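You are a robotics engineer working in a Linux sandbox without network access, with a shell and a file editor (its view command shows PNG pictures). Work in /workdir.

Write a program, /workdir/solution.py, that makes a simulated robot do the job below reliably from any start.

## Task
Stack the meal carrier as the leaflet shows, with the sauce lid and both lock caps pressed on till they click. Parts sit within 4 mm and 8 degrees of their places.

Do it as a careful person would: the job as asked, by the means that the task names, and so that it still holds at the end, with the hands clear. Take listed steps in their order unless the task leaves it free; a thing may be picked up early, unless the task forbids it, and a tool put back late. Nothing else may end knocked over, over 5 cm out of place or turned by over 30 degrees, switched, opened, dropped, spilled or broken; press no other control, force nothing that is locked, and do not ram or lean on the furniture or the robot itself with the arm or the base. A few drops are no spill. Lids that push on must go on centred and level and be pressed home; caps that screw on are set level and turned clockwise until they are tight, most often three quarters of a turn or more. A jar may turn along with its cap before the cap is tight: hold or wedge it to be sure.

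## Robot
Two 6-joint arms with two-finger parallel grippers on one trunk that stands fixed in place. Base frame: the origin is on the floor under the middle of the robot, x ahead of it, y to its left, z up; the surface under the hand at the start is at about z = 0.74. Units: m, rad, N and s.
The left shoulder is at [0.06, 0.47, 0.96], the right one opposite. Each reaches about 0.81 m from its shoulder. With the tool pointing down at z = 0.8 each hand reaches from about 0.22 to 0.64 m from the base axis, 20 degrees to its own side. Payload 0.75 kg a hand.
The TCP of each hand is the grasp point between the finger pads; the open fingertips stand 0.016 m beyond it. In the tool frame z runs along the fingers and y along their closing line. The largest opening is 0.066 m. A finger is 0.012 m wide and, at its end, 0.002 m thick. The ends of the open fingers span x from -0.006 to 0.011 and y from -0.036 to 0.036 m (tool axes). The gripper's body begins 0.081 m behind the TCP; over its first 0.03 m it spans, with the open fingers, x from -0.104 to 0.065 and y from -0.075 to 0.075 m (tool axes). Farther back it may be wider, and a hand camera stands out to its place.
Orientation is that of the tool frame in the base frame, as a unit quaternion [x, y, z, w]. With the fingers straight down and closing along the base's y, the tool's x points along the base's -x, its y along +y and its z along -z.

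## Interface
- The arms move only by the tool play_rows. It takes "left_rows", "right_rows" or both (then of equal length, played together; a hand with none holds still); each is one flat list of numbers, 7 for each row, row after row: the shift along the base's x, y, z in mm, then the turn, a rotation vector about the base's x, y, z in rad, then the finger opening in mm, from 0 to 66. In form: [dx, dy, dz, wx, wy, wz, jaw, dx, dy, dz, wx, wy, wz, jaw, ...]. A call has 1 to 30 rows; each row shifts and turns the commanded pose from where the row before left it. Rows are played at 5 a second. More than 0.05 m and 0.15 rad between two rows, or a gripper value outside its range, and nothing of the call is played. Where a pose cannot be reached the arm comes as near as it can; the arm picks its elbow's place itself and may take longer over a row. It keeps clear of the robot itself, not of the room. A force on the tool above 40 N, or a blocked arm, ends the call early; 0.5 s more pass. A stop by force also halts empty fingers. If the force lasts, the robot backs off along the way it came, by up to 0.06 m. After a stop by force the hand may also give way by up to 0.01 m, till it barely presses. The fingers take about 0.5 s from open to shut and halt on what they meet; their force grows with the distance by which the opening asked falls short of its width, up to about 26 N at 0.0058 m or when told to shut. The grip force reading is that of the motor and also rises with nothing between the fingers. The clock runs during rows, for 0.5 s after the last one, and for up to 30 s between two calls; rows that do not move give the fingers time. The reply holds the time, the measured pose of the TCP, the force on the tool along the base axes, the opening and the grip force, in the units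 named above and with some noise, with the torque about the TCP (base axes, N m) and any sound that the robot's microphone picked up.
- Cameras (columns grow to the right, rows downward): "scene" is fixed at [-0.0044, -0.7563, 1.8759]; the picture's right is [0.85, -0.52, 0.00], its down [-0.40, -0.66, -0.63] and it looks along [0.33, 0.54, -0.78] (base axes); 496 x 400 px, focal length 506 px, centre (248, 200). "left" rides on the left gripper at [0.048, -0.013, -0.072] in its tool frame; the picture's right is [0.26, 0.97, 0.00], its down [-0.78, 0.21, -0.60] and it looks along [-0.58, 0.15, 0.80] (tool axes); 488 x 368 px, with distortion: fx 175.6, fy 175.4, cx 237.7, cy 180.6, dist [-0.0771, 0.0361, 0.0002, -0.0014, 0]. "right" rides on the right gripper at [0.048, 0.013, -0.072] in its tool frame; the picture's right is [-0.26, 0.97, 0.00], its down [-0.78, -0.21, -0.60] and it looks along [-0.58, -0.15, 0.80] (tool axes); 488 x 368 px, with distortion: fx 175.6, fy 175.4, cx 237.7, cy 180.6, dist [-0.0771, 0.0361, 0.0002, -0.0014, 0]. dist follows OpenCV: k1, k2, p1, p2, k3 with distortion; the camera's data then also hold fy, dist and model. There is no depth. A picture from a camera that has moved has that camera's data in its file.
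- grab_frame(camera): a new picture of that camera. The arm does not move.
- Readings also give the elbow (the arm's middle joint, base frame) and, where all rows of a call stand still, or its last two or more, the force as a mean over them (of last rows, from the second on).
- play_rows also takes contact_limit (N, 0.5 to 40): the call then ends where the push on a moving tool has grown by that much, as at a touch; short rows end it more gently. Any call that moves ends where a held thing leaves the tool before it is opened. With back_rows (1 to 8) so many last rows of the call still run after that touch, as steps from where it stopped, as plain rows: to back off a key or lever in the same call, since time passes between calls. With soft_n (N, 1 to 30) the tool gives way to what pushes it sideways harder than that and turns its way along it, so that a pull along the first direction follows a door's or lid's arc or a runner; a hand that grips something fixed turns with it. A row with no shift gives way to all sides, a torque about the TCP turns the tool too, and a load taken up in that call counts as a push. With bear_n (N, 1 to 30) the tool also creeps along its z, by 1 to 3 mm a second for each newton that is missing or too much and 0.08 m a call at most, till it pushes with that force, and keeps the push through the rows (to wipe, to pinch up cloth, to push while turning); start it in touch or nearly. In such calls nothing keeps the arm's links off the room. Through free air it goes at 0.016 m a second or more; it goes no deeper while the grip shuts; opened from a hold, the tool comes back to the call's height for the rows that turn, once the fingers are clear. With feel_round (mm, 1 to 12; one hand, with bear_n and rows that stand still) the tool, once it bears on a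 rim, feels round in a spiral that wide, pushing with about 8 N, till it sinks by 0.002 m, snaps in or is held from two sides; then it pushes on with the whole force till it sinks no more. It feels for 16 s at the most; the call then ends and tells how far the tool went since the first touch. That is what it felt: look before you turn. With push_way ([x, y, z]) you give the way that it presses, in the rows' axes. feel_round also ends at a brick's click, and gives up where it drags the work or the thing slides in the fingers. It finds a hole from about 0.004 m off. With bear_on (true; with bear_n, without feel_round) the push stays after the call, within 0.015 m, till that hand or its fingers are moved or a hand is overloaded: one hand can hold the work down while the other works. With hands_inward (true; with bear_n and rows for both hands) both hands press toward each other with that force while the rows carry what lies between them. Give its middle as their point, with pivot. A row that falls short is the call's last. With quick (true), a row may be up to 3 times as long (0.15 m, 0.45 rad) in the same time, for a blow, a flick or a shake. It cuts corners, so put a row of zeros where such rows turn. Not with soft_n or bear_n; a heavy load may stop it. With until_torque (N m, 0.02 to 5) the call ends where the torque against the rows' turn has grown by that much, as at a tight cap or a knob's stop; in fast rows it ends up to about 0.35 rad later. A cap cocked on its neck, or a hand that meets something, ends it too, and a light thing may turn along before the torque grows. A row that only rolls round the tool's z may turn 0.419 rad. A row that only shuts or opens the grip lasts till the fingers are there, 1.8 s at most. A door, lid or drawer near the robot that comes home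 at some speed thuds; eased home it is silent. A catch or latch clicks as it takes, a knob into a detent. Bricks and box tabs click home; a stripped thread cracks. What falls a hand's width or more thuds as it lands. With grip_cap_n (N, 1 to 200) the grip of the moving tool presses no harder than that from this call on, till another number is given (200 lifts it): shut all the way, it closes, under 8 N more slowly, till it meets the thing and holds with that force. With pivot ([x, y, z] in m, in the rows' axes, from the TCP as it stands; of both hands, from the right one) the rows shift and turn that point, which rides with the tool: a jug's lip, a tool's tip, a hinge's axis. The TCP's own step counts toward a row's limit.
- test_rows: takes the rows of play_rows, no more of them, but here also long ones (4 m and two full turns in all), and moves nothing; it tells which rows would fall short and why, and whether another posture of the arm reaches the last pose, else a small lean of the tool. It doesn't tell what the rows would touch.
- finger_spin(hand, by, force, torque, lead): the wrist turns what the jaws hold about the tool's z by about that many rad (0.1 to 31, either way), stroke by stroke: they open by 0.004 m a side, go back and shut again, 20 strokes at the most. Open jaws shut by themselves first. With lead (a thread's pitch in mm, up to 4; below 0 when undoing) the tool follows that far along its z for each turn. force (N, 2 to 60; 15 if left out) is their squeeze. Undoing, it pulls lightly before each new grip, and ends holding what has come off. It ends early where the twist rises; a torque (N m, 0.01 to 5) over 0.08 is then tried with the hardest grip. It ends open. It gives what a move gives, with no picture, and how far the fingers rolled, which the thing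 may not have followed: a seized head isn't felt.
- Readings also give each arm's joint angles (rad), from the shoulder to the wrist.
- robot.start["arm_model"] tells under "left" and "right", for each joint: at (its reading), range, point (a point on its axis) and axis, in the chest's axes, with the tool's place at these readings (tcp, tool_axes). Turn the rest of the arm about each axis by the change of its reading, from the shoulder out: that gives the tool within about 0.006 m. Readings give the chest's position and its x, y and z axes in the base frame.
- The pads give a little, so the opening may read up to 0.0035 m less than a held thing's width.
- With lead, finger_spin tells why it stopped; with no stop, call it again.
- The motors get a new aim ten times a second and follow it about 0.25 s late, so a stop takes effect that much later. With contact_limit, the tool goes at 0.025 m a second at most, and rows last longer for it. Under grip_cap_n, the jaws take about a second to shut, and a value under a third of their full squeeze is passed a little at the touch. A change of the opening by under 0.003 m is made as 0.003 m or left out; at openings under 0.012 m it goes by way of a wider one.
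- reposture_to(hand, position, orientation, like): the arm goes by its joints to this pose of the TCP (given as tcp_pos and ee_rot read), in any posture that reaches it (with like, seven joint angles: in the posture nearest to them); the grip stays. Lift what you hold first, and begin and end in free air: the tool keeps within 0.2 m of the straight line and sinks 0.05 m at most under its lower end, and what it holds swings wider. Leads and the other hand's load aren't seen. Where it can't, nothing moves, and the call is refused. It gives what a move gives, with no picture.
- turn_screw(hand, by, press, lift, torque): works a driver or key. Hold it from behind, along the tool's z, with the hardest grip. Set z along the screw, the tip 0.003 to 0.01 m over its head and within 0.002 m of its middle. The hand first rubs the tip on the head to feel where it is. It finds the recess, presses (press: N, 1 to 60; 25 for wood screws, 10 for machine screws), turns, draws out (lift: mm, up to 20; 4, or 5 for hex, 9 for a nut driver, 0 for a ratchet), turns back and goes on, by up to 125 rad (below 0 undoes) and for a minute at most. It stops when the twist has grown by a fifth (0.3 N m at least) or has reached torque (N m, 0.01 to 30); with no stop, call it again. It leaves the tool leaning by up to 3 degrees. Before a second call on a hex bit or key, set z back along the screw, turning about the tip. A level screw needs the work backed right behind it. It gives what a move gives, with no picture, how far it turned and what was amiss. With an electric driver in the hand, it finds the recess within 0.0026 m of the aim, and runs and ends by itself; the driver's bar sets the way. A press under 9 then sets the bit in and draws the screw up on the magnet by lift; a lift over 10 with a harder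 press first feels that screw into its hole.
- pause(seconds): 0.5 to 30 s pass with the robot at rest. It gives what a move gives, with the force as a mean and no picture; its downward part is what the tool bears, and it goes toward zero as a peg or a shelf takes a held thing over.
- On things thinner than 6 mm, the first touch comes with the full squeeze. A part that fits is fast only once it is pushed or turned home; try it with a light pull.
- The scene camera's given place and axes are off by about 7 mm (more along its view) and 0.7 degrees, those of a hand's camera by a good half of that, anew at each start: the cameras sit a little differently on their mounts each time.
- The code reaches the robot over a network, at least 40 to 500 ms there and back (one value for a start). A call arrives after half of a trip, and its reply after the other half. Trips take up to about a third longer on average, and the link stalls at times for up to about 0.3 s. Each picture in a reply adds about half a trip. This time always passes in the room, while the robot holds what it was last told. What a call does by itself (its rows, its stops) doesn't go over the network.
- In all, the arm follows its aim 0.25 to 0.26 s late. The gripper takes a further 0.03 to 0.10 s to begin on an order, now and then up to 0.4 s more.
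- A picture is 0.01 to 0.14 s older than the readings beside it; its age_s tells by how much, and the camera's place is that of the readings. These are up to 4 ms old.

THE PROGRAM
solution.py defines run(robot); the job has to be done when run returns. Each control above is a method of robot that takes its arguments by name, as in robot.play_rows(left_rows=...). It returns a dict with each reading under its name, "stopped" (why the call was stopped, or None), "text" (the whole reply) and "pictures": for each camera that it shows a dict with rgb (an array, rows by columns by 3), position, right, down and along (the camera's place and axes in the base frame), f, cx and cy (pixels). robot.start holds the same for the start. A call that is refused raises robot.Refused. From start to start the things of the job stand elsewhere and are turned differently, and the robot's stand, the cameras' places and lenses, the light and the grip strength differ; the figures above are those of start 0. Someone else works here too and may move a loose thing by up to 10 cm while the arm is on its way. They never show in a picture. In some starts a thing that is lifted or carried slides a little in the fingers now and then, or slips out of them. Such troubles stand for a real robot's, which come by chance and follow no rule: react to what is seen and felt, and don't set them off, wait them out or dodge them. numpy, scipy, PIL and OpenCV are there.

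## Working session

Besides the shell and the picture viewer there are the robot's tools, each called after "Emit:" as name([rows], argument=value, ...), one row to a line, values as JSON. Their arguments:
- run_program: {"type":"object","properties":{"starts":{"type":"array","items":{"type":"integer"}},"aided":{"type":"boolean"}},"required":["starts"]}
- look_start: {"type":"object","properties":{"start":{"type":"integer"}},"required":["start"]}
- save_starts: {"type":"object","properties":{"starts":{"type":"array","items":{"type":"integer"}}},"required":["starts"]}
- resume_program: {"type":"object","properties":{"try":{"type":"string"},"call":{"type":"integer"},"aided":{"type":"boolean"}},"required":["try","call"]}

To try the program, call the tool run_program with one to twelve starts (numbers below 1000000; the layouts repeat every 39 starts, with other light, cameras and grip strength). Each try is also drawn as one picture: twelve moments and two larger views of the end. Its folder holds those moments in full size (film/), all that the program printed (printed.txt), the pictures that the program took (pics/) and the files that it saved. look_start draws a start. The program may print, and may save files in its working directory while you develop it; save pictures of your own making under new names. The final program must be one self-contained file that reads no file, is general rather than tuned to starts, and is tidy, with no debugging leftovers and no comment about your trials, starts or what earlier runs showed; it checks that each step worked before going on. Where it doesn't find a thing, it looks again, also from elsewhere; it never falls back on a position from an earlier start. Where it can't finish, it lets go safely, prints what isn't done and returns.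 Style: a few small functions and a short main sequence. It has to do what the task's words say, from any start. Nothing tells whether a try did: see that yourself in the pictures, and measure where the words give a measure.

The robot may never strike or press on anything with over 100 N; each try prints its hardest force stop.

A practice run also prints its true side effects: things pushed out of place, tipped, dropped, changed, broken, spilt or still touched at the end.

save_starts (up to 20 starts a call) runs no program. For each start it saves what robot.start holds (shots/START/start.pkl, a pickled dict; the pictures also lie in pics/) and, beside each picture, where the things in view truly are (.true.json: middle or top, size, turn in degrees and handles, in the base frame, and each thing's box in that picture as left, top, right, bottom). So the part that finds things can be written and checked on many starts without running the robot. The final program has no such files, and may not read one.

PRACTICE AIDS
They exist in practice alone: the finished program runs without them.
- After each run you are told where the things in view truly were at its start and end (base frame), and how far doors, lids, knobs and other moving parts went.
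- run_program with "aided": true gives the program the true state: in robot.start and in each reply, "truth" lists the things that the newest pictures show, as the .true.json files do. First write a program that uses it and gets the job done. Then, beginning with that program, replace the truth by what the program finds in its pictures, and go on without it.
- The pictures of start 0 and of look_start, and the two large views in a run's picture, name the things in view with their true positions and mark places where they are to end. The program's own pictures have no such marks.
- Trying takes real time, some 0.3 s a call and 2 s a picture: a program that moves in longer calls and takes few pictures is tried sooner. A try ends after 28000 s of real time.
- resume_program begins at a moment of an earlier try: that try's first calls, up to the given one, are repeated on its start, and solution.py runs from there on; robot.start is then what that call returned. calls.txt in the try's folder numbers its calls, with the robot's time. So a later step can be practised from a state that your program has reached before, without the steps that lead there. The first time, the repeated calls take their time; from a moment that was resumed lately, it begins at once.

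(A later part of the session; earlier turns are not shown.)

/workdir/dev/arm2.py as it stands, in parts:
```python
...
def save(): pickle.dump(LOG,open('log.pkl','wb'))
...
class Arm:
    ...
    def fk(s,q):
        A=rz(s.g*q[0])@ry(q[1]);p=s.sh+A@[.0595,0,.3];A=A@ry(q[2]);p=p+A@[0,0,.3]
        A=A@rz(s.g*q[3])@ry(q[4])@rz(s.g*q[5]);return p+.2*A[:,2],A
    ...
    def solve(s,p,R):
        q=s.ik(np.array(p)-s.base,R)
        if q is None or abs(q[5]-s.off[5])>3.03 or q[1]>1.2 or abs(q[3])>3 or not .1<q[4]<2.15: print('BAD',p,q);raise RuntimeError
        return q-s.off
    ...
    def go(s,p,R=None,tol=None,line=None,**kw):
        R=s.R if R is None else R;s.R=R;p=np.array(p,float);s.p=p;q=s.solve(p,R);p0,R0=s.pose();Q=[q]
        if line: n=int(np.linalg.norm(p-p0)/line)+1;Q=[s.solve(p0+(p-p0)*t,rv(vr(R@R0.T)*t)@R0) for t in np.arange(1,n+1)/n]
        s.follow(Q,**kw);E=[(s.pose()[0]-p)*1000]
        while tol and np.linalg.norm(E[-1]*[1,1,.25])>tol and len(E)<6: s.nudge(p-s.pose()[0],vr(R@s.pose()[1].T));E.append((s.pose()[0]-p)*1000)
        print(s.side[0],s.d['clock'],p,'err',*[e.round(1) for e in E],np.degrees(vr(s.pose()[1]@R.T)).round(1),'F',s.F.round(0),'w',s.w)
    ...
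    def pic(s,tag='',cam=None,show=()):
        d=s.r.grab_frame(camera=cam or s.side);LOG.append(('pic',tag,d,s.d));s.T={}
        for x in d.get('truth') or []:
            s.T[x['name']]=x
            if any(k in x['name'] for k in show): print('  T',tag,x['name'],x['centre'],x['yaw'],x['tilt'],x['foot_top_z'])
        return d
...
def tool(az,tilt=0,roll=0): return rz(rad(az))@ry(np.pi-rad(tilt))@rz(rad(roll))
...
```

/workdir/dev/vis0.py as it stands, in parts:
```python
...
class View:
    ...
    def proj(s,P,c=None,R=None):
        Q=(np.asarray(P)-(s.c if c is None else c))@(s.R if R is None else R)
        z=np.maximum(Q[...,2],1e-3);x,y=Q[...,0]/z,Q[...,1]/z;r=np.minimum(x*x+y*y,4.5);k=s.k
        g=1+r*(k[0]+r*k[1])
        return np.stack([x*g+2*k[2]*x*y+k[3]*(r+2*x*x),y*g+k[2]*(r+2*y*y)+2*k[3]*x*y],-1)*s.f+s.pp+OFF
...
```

View /workdir/v/a.png

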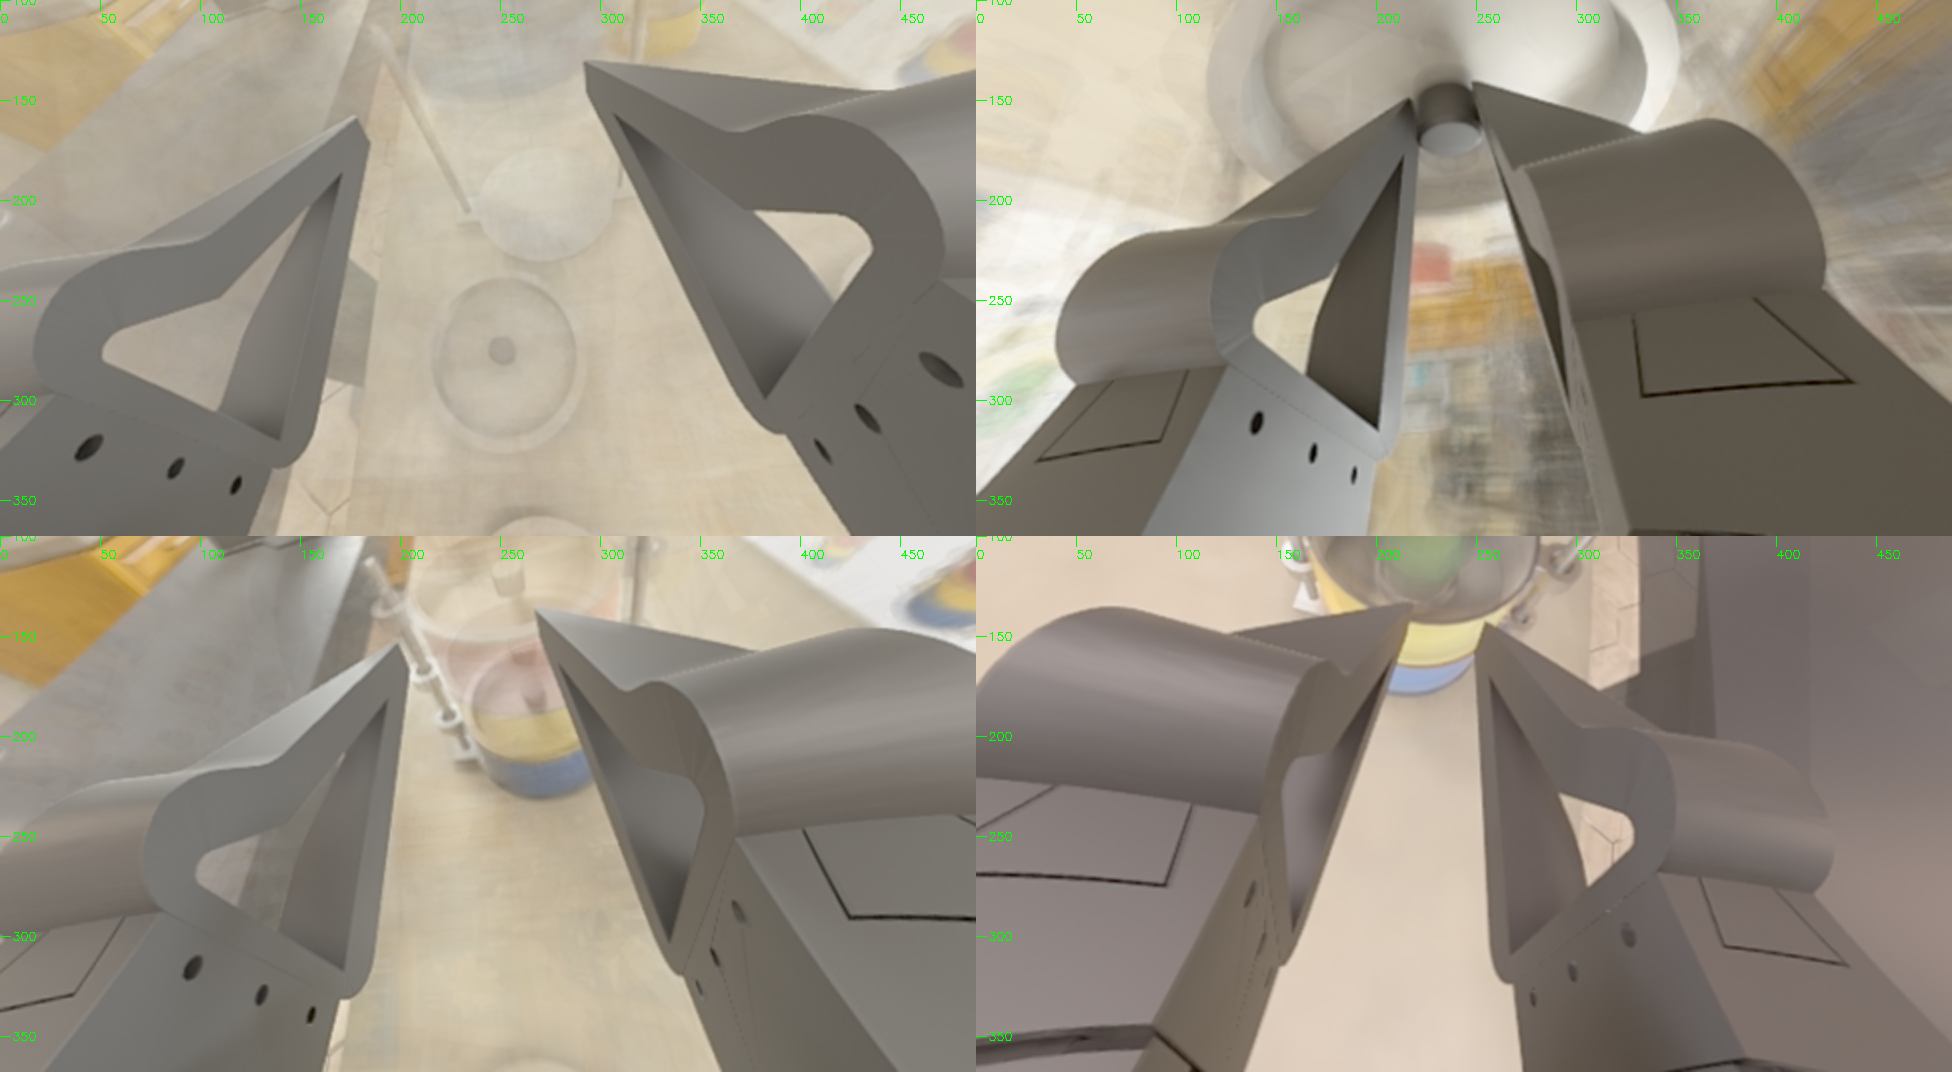

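View /workdir/v/b.png

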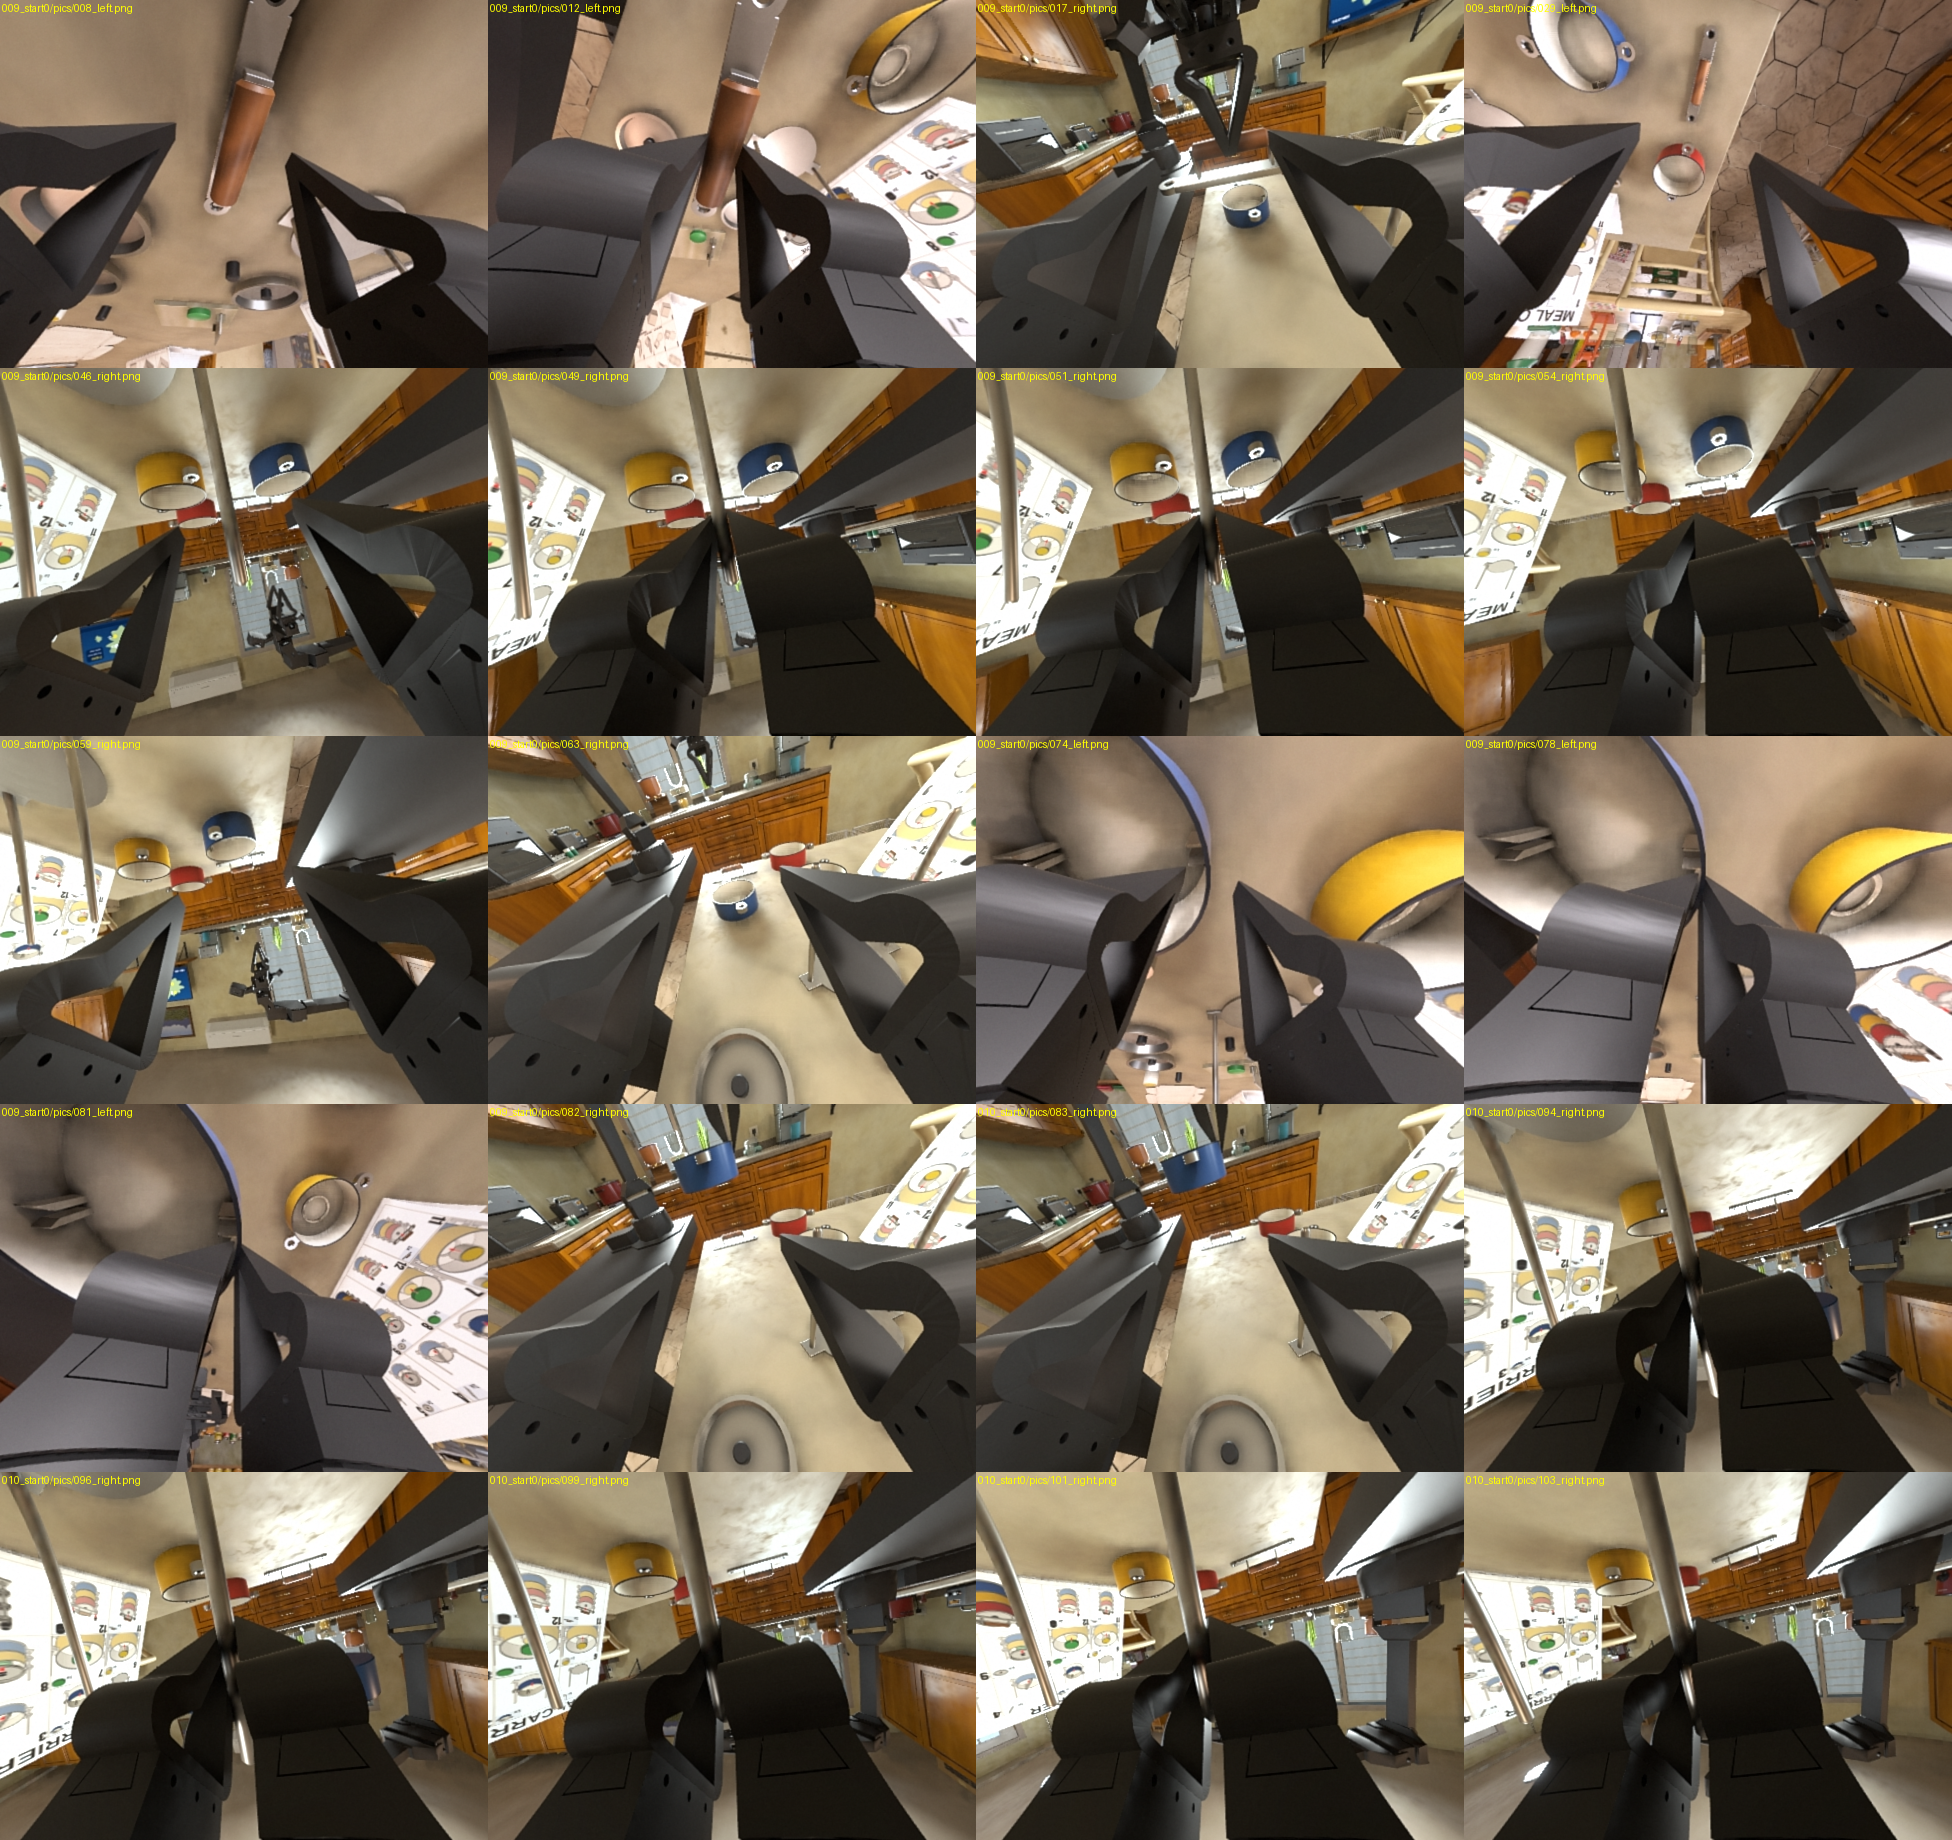

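```bash
cd /workdir; cat > dev/f3.py <<'E'
from vis0 import *
from scipy.optimize import least_squares
d=pickle.load(open('shots/0/start.pkl','rb'))
v=View(d['pictures']['right']);v.c=np.array([48.4,12.8,-72.2])*1e-3;v.R=np.array([[-.257,-.775,-.577],[.966,-.206,-.153],[0,-.597,.802]])
O={'tipU':[(66,-1,178,158),(66,1,292.5,130.5),(17.8,-1,217,149),(17.8,1,248.5,141),(40,-1,198,154),(40,1,268.5,135.5)],
'tipL':[(66,-1,184.5,171.5),(66,1,293.5,145),(40,-1,204,166),(40,1,269.5,149)],
'knee':[(66,-1,150,330),(66,1,385,316),(17.8,-1,208,327),(17.8,1,303,320),(40,-1,180,327),(40,1,339,318)],
'jin':[(66,1,470,240),(17.8,-1,125,282),(17.8,1,298,259),(40,-1,82,288),(40,1,368.5,251)],
'jout':[(17.8,-1,51,292),(17.8,1,424,244)],
'notch':[(66,-1,102,219),(66,1,368,166),(17.8,-1,168,206),(40,-1,137,214),(40,1,313,178)],
'notchout':[(66,-1,62,225),(66,1,452,146),(17.8,-1,122,212),(17.8,1,335,167),(40,-1,95,217),(40,1,380,158)],
'lobetop':[(17.8,-1,78,217),(17.8,1,368,160),(40,1,440,146)],
'lobeside':[(17.8,-1,41,265),(17.8,1,421,215)],
'basein':[(66,-1,124,368),(66,1,427,368),(17.8,-1,196,368),(17.8,1,312,368),(40,-1,161,368),(40,1,362,368)],
}
for k,o in O.items():
    f=lambda p:np.concatenate([v.proj(np.array([p[0],g*(w/2+p[1]),p[2]])*1e-3)-[a,b] for w,g,a,b in o])
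    s=least_squares(f,[0,0,-20]);print(k,s.x.round(1),np.abs(s.fun).max().round(1))
E
python dev/f3.py
```

```text
tipU [ 9.5 -0.4 14.6] 1.3
tipL [ 2.2 -1.4 12.6] 1.4
knee [-22.8   6.8 -55.6] 2.5
jin [ 20.1   6.2 -57.9] 8.3
jout [ 20.6  24.2 -58.2] 1.2
notch [ 20.    4.5 -38.2] 3.6
notchout [ 20.2  21.5 -36.8] 5.2
lobetop [ 27.8  22.7 -45.7] 2.6
lobeside [ 25.   24.2 -55.9] 6.0
basein [-16.6   6.2 -65.7] 5.5
```

```bash
cd /workdir; df -h . | tail -1; cat dev/fake.py; head -20 runs/018_start0/calls.txt | cut -c1-200; ls runs/018_start0/pics | head; python - <<'E'
import pickle,numpy as np,cv2
L=pickle.load(open('runs/018_start0/log.pkl','rb'))
p=[e for e in L if e[0]=='pic'][0]
print(p[2].keys()); k=list(p[2]['pictures'])[0]; print({a:b for a,b in p[2]['pictures'][k].items() if a!='rgb'}); print(p[2]['text'][:600])
r=[e for e in L if e[0]=='rows'][3][2]; print({a:b for a,b in r.items() if a not in('text','truth')}); print(r['text'][:1500])
import glob
f=[x for x in sorted(glob.glob('runs/018_start0/pics/*.png')) if '/000_' not in x][0]; print(f,(cv2.imread(f)[...,::-1]==p[2]['pictures'][k]['rgb']).all())
E
```

```text
/dev/vda        252G  2.0G   80G   3% /
"""dry run of a probe: ideal arms, reports IK trouble"""
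import sys;sys.path.insert(0,'/workdir')
from tab2 import truth
import pickle,numpy as np
src=open('/workdir/solution.py').read();G={};exec(src,G)
class Robot:
    def __init__(s):
        s.start=pickle.load(open('/workdir/shots/0/start.pkl','rb')) if len(sys.argv)<2 else [e for e in pickle.load(open(sys.argv[1]+'/log.pkl','rb')) if e[0]=='rows'][-1][2]
        s.d=dict(s.start);s.A={k:G['Arm'](s,k) for k in('left','right')};s.P={k:a.fk(a.c) for k,a in s.A.items()}
    def play_rows(s,**kw):
        s.d=dict(s.d)
        for k,a in s.A.items():
            if k+'_rows' in kw:
                p,R=s.P[k]
                for r in np.reshape(kw[k+'_rows'],(-1,7)): p=p+r[:3]/1000;R=G['rv'](r[3:6])@R;s.d['clock']+=.2
                s.P[k]=p,R;q=a.ik(p,R)+[0,.015,.007,0,0,0];s.d[k+'_joint angles']=np.insert(q,2,0);s.d[k+'_tcp_pos']=a.fk(q)[0]
        s.d['clock']=round(s.d['clock']+.9,1);s.d['stopped']=None;s.d['text']='clock';return s.d
    def grab_frame(s,**k):
        T=[dict(x) for x in truth(0)]
        for x in T:
            if 'frame' in x['name']: x['centre']=[.36,0,.839];x['yaw']=0
        return {'truth':T}
G['save']=lambda:0;G['print']=lambda *a:print(*a) if str(a[0])=='BAD' else 0
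G['align']=lambda *a,**k:0;r=Robot();G['run'](r);print('ok',r.d['clock'])
1 2.0 s play_rows
2 4.7 s play_rows
3 6.6 s play_rows
4 7.6 s play_rows
5 8.7 s play_rows
6 10.4 s play_rows
7 10.8 s grab_frame
8 12.9 s play_rows
9 16.0 s play_rows
10 16.5 s grab_frame
11 19.3 s play_rows
12 24.6 s play_rows
13 25.0 s grab_frame
14 30.3 s play_rows
15 33.6 s play_rows
16 36.2 s play_rows
17 37.2 s play_rows
18 38.6 s play_rows
19 40.1 s play_rows
20 41.8 s play_rows
551_left.json
551_left.png
562_right.json
562_right.png
569_left.json
569_left.png
570_right.json
570_right.png
578_left.json
578_left.png
dict_keys(['stopped', 'text', 'taken', 'truth', 'pictures'])
{'position': array([0.3754, 0.1636, 1.0182]), 'right': array([-0.9685, -0.0626,  0.241 ]), 'down': array([-0.2181,  0.6806, -0.6994]), 'along': array([-0.1203, -0.73  , -0.6728]), 'f': 175.6, 'cx': 237.7, 'cy': 180.6, 'fy': 175.4, 'dist': array([-0.0771,  0.0361,  0.0002, -0.0014,  0.    ]), 'model': 'radial', 'age_s': 0.021}
taken
{'stopped': None, 'clock': 780.0, 'left_tcp_pos': [0.3637, 0.0987, 0.9592], 'left_ee_rot': [0.537, -0.525, 0.477, 0.457], 'left_contact_force': [0.1, 0.5, 0.7], 'left_torque': [-0.01, -0.01, -0.03], 'left_grip_width': 0.04, 'left_grasp_force': 0.0, 'left_joint angles': [0.529, 0.353, 0.0, 2.126, 1.955, 1.133, 0.602], 'left_elbow': [0.198, 0.39, 1.2212], 'right_tcp_pos': [0.4782, -0.1181, 0.7947], 'right_ee_rot': [-0.274, 0.933, 0.098, 0.213], 'right_contact_force': [-0.4, 0.3, 0.2], 'right_torque': [-0.02, 0.07, 0.03], 'right_grip_width': 0.0395, 'right_grasp_force': 0.0, 'right_joint angles': [0.696, 0.637, 0.0, 1.635, 0.021, 0.398, 0.106], 'right_elbow': [0.2331, -0.3251, 1.166], "right joints allow a turn about the tool's z of": [2.967, -3.142], 'chest position': [0.0002, -0.0001, 0.9597],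 'chest axes': [[1.0, 0.0, 0.0], [0.0, 1.0, 0.0], [0.0, 0.0, 1.0]], 'stops so far': '1, the hardest at 41 N', 'pictures': {}}
clock: 780.0
left_tcp_pos: [0.3637, 0.0987, 0.9592]
left_ee_rot: [0.537, -0.525, 0.477, 0.457]
left_contact_force: [0.1, 0.5, 0.7]
left_torque: [-0.01, -0.01, -0.03]
left_grip_width: 0.04
left_grasp_force: 0.0
left_joint angles: [0.529, 0.353, 0.0, 2.126, 1.955, 1.133, 0.602]
left_elbow: [0.198, 0.39, 1.2212]
right_tcp_pos: [0.4782, -0.1181, 0.7947]
right_ee_rot: [-0.274, 0.933, 0.098, 0.213]
right_contact_force: [-0.4, 0.3, 0.2]
right_torque: [-0.02, 0.07, 0.03]
right_grip_width: 0.0395
right_grasp_force: 0.0
right_joint angles: [0.696, 0.637, 0.0, 1.635, 0.021, 0.398, 0.106]
right_elbow: [0.2331, -0.3251, 1.166]
right joints allow a turn about the tool's z of: [2.967, -3.142]
chest position: [0.0002, -0.0001, 0.9597]
chest axes: [[1.0, 0.0, 0.0], [0.0, 1.0, 0.0], [0.0, 0.0, 1.0]]
stops so far: 1, the hardest at 41 N
runs/018_start0/pics/551_left.png True
```

```bash
cd /workdir; cat > dev/s1.py <<'E'
CAL={k:(np.zeros(6),np.zeros(3)) for k in('left','right')}
SURVEY=[(.30,.44,1.05,10,0,0),(.50,.50,1.05,-10,22,10),(.42,.36,1.06,15,0,-85),(.50,.22,1.05,5,20,-10),(.37,.16,1.05,25,48,0),(.40,.12,1.04,80,18,0),(.29,.14,1.04,-10,5,0),(.33,.33,1.08,60,-15,35)]
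def spose(g,s): return np.array([s[0],-g*s[1],s[2]]),tool(g*s[3],s[4],g*s[5])
def run(robot):
    A=[Arm(robot,'left'),Arm(robot,'right')]
    for a in A:
        p=a.p+[-.02,0,0];p[2]=max(p[2],1.04)
        w=p+[0,0,.2]-a.sh;p=a.sh+w*min(1,.59/np.linalg.norm(w))-[0,0,.2]
        a.go(p,line=.03);a.go(*spose(a.g,SURVEY[0]))
    for a in A:
        for s in SURVEY: a.go(*spose(a.g,s));a.pic()
        a.go(*spose(a.g,SURVEY[0]))
    save()
E
cat > dev/s2.py <<'E'
from vis0 import *
import os
exec(open('/workdir/dev/arm2.py').read());exec(open('/workdir/dev/s1.py').read())
class R: start=pickle.load(open('/workdir/shots/0/start.pkl','rb'))
X,Y=np.meshgrid(np.arange(.19,.82,.004),np.arange(-.65,.62,.004),indexing='ij');P=np.stack([X,Y,X*0+.75],-1)
cnt=0;best=0
for side in('left','right'):
    a=Arm(R,side);v=View(R.start['pictures'][side]);m=np.ones((368,488),'uint8')
    for poly in ([(0,225),(95,205),(180,150),(192,170),(160,330),(130,368),(0,368)],[(286,124),(430,138),(488,127),(488,368),(420,368),(378,320),(286,148)]): cv2.fillPoly(m,[np.array(poly)],0)
    v.mask=(m if a.g>0 else m[:,::-1])>0;g=a.g
    M=np.array([[-.257*g,-.775,-.577],[.966,-.206*g,-.153*g],[0,-.597,.802]]);prev=None
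    for s in SURVEY+SURVEY[:1]:
        p,Q=spose(g,s);q=a.solve(p,Q);v.c=p+Q@[.0484,.0128*g,-.0722];v.R=Q@M
        if prev is not None:
            pts=np.array([[0,0,.016],[-.104,0,-.081],[.065,0,-.07],[0,.075,-.075],[0,-.075,-.075]])
            z=min((a.fk(x)[0]+pts@a.fk(x)[1].T)[:,2].min() for x in np.linspace(prev,q,20))
        else: z=0
        prev=q;print(side,q.round(2),round(z,3))
        if s is SURVEY[0] and z: break
        ok=v.ok(v.proj(P))&((P-v.c)@v.R[:,2]>.05)&(np.linalg.norm(P-v.c,axis=2)<.55);cnt=cnt+ok
print(np.bincount(cnt.ravel()))
cv2.imwrite('v/a.png',cv2.resize(cv2.applyColorMap((cnt[::-1,::-1]*25).astype('uint8'),cv2.COLORMAP_JET),None,fx=4,fy=4,interpolation=0))
E
python dev/s2.py
```

```text
left [ 0.12 -0.39  1.99  0.    1.54 -0.05] 0
left [-0.05  0.03  1.62 -0.05  1.11  0.32] 1.034
left [ 0.3   0.06  1.5  -0.    1.58 -1.45] 1.034
left [ 0.58  0.3   1.24 -0.17  1.29  0.34] 1.035
left [ 0.95 -0.15  2.   -0.67  0.64  0.93] 1.035
left [ 0.72  0.27  1.31  0.2   1.32 -0.7 ] 1.02
left [ 1.    0.12  1.49 -0.08  1.5   1.18] 1.022
left [ 0.56 -0.03  1.57 -0.13  1.84  0.1 ] 1.024
left [ 0.12 -0.39  1.99  0.    1.54 -0.05] 1.034
right [ 0.12 -0.39  1.99  0.    1.54 -0.05] 0
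right [-0.05  0.03  1.62 -0.05  1.11  0.32] 1.034
right [ 0.3   0.06  1.5   0.    1.58 -1.45] 1.034
right [ 0.58  0.3   1.24 -0.17  1.29  0.34] 1.035
right [ 0.95 -0.15  2.   -0.67  0.64  0.93] 1.035
right [ 0.72  0.27  1.31  0.2   1.32 -0.7 ] 1.02
right [ 1.    0.12  1.49 -0.08  1.5   1.18] 1.022
right [ 0.56 -0.03  1.57 -0.13  1.84  0.1 ] 1.024
right [ 0.12 -0.39  1.99  0.    1.54 -0.05] 1.034
[  588  3979  7756 13213 11569  5921  4719  1487   529   416    67]
```

View /workdir/v/a.png

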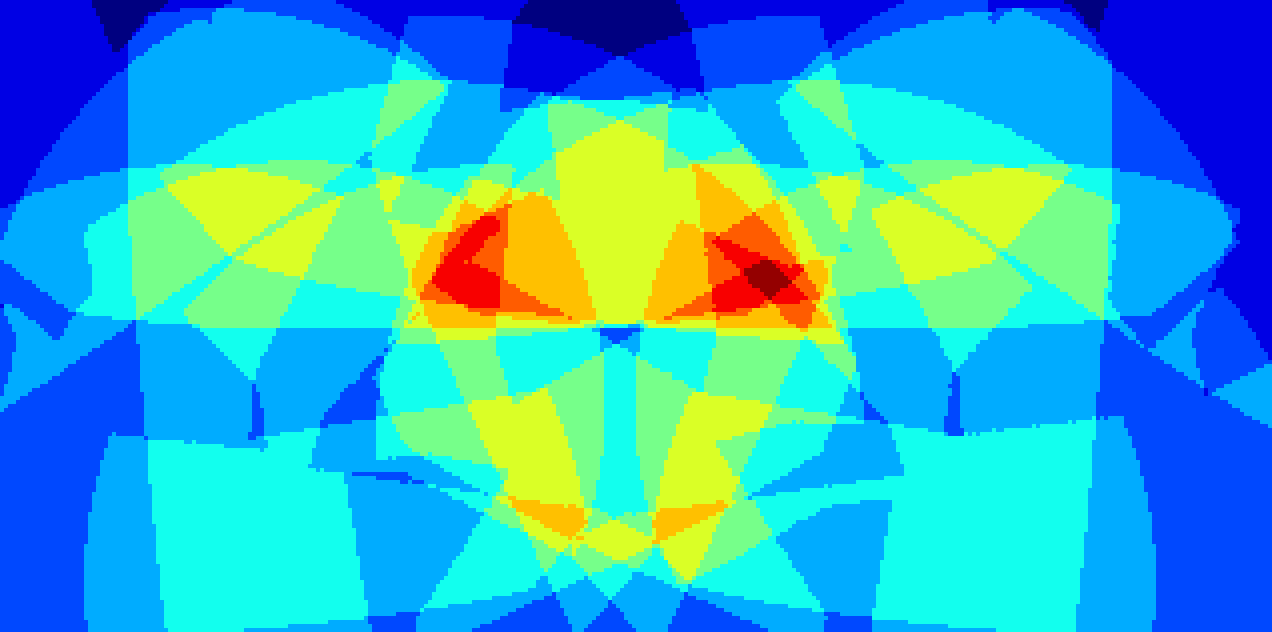

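```bash
cd /workdir; sed -i 's/(.33,.33,1.08,60,-15,35)/(.42,.38,1.07,-15,-8,10)/' dev/s1.py; python dev/s2.py | tail -3; cat dev/arm2.py dev/s1.py | sed "s/^        print(s.side\[0\],s.d\['clock'\].*/        pass/" > solution.py; python dev/fake.py
```

```text
right [0.21 0.12 1.39 0.06 1.75 0.65] 1.024
right [ 0.12 -0.39  1.99  0.    1.54 -0.05] 1.034
[  590  3882  8803 11249 12791  6277  3698   933  1243   502   276]
ok 57.4
```

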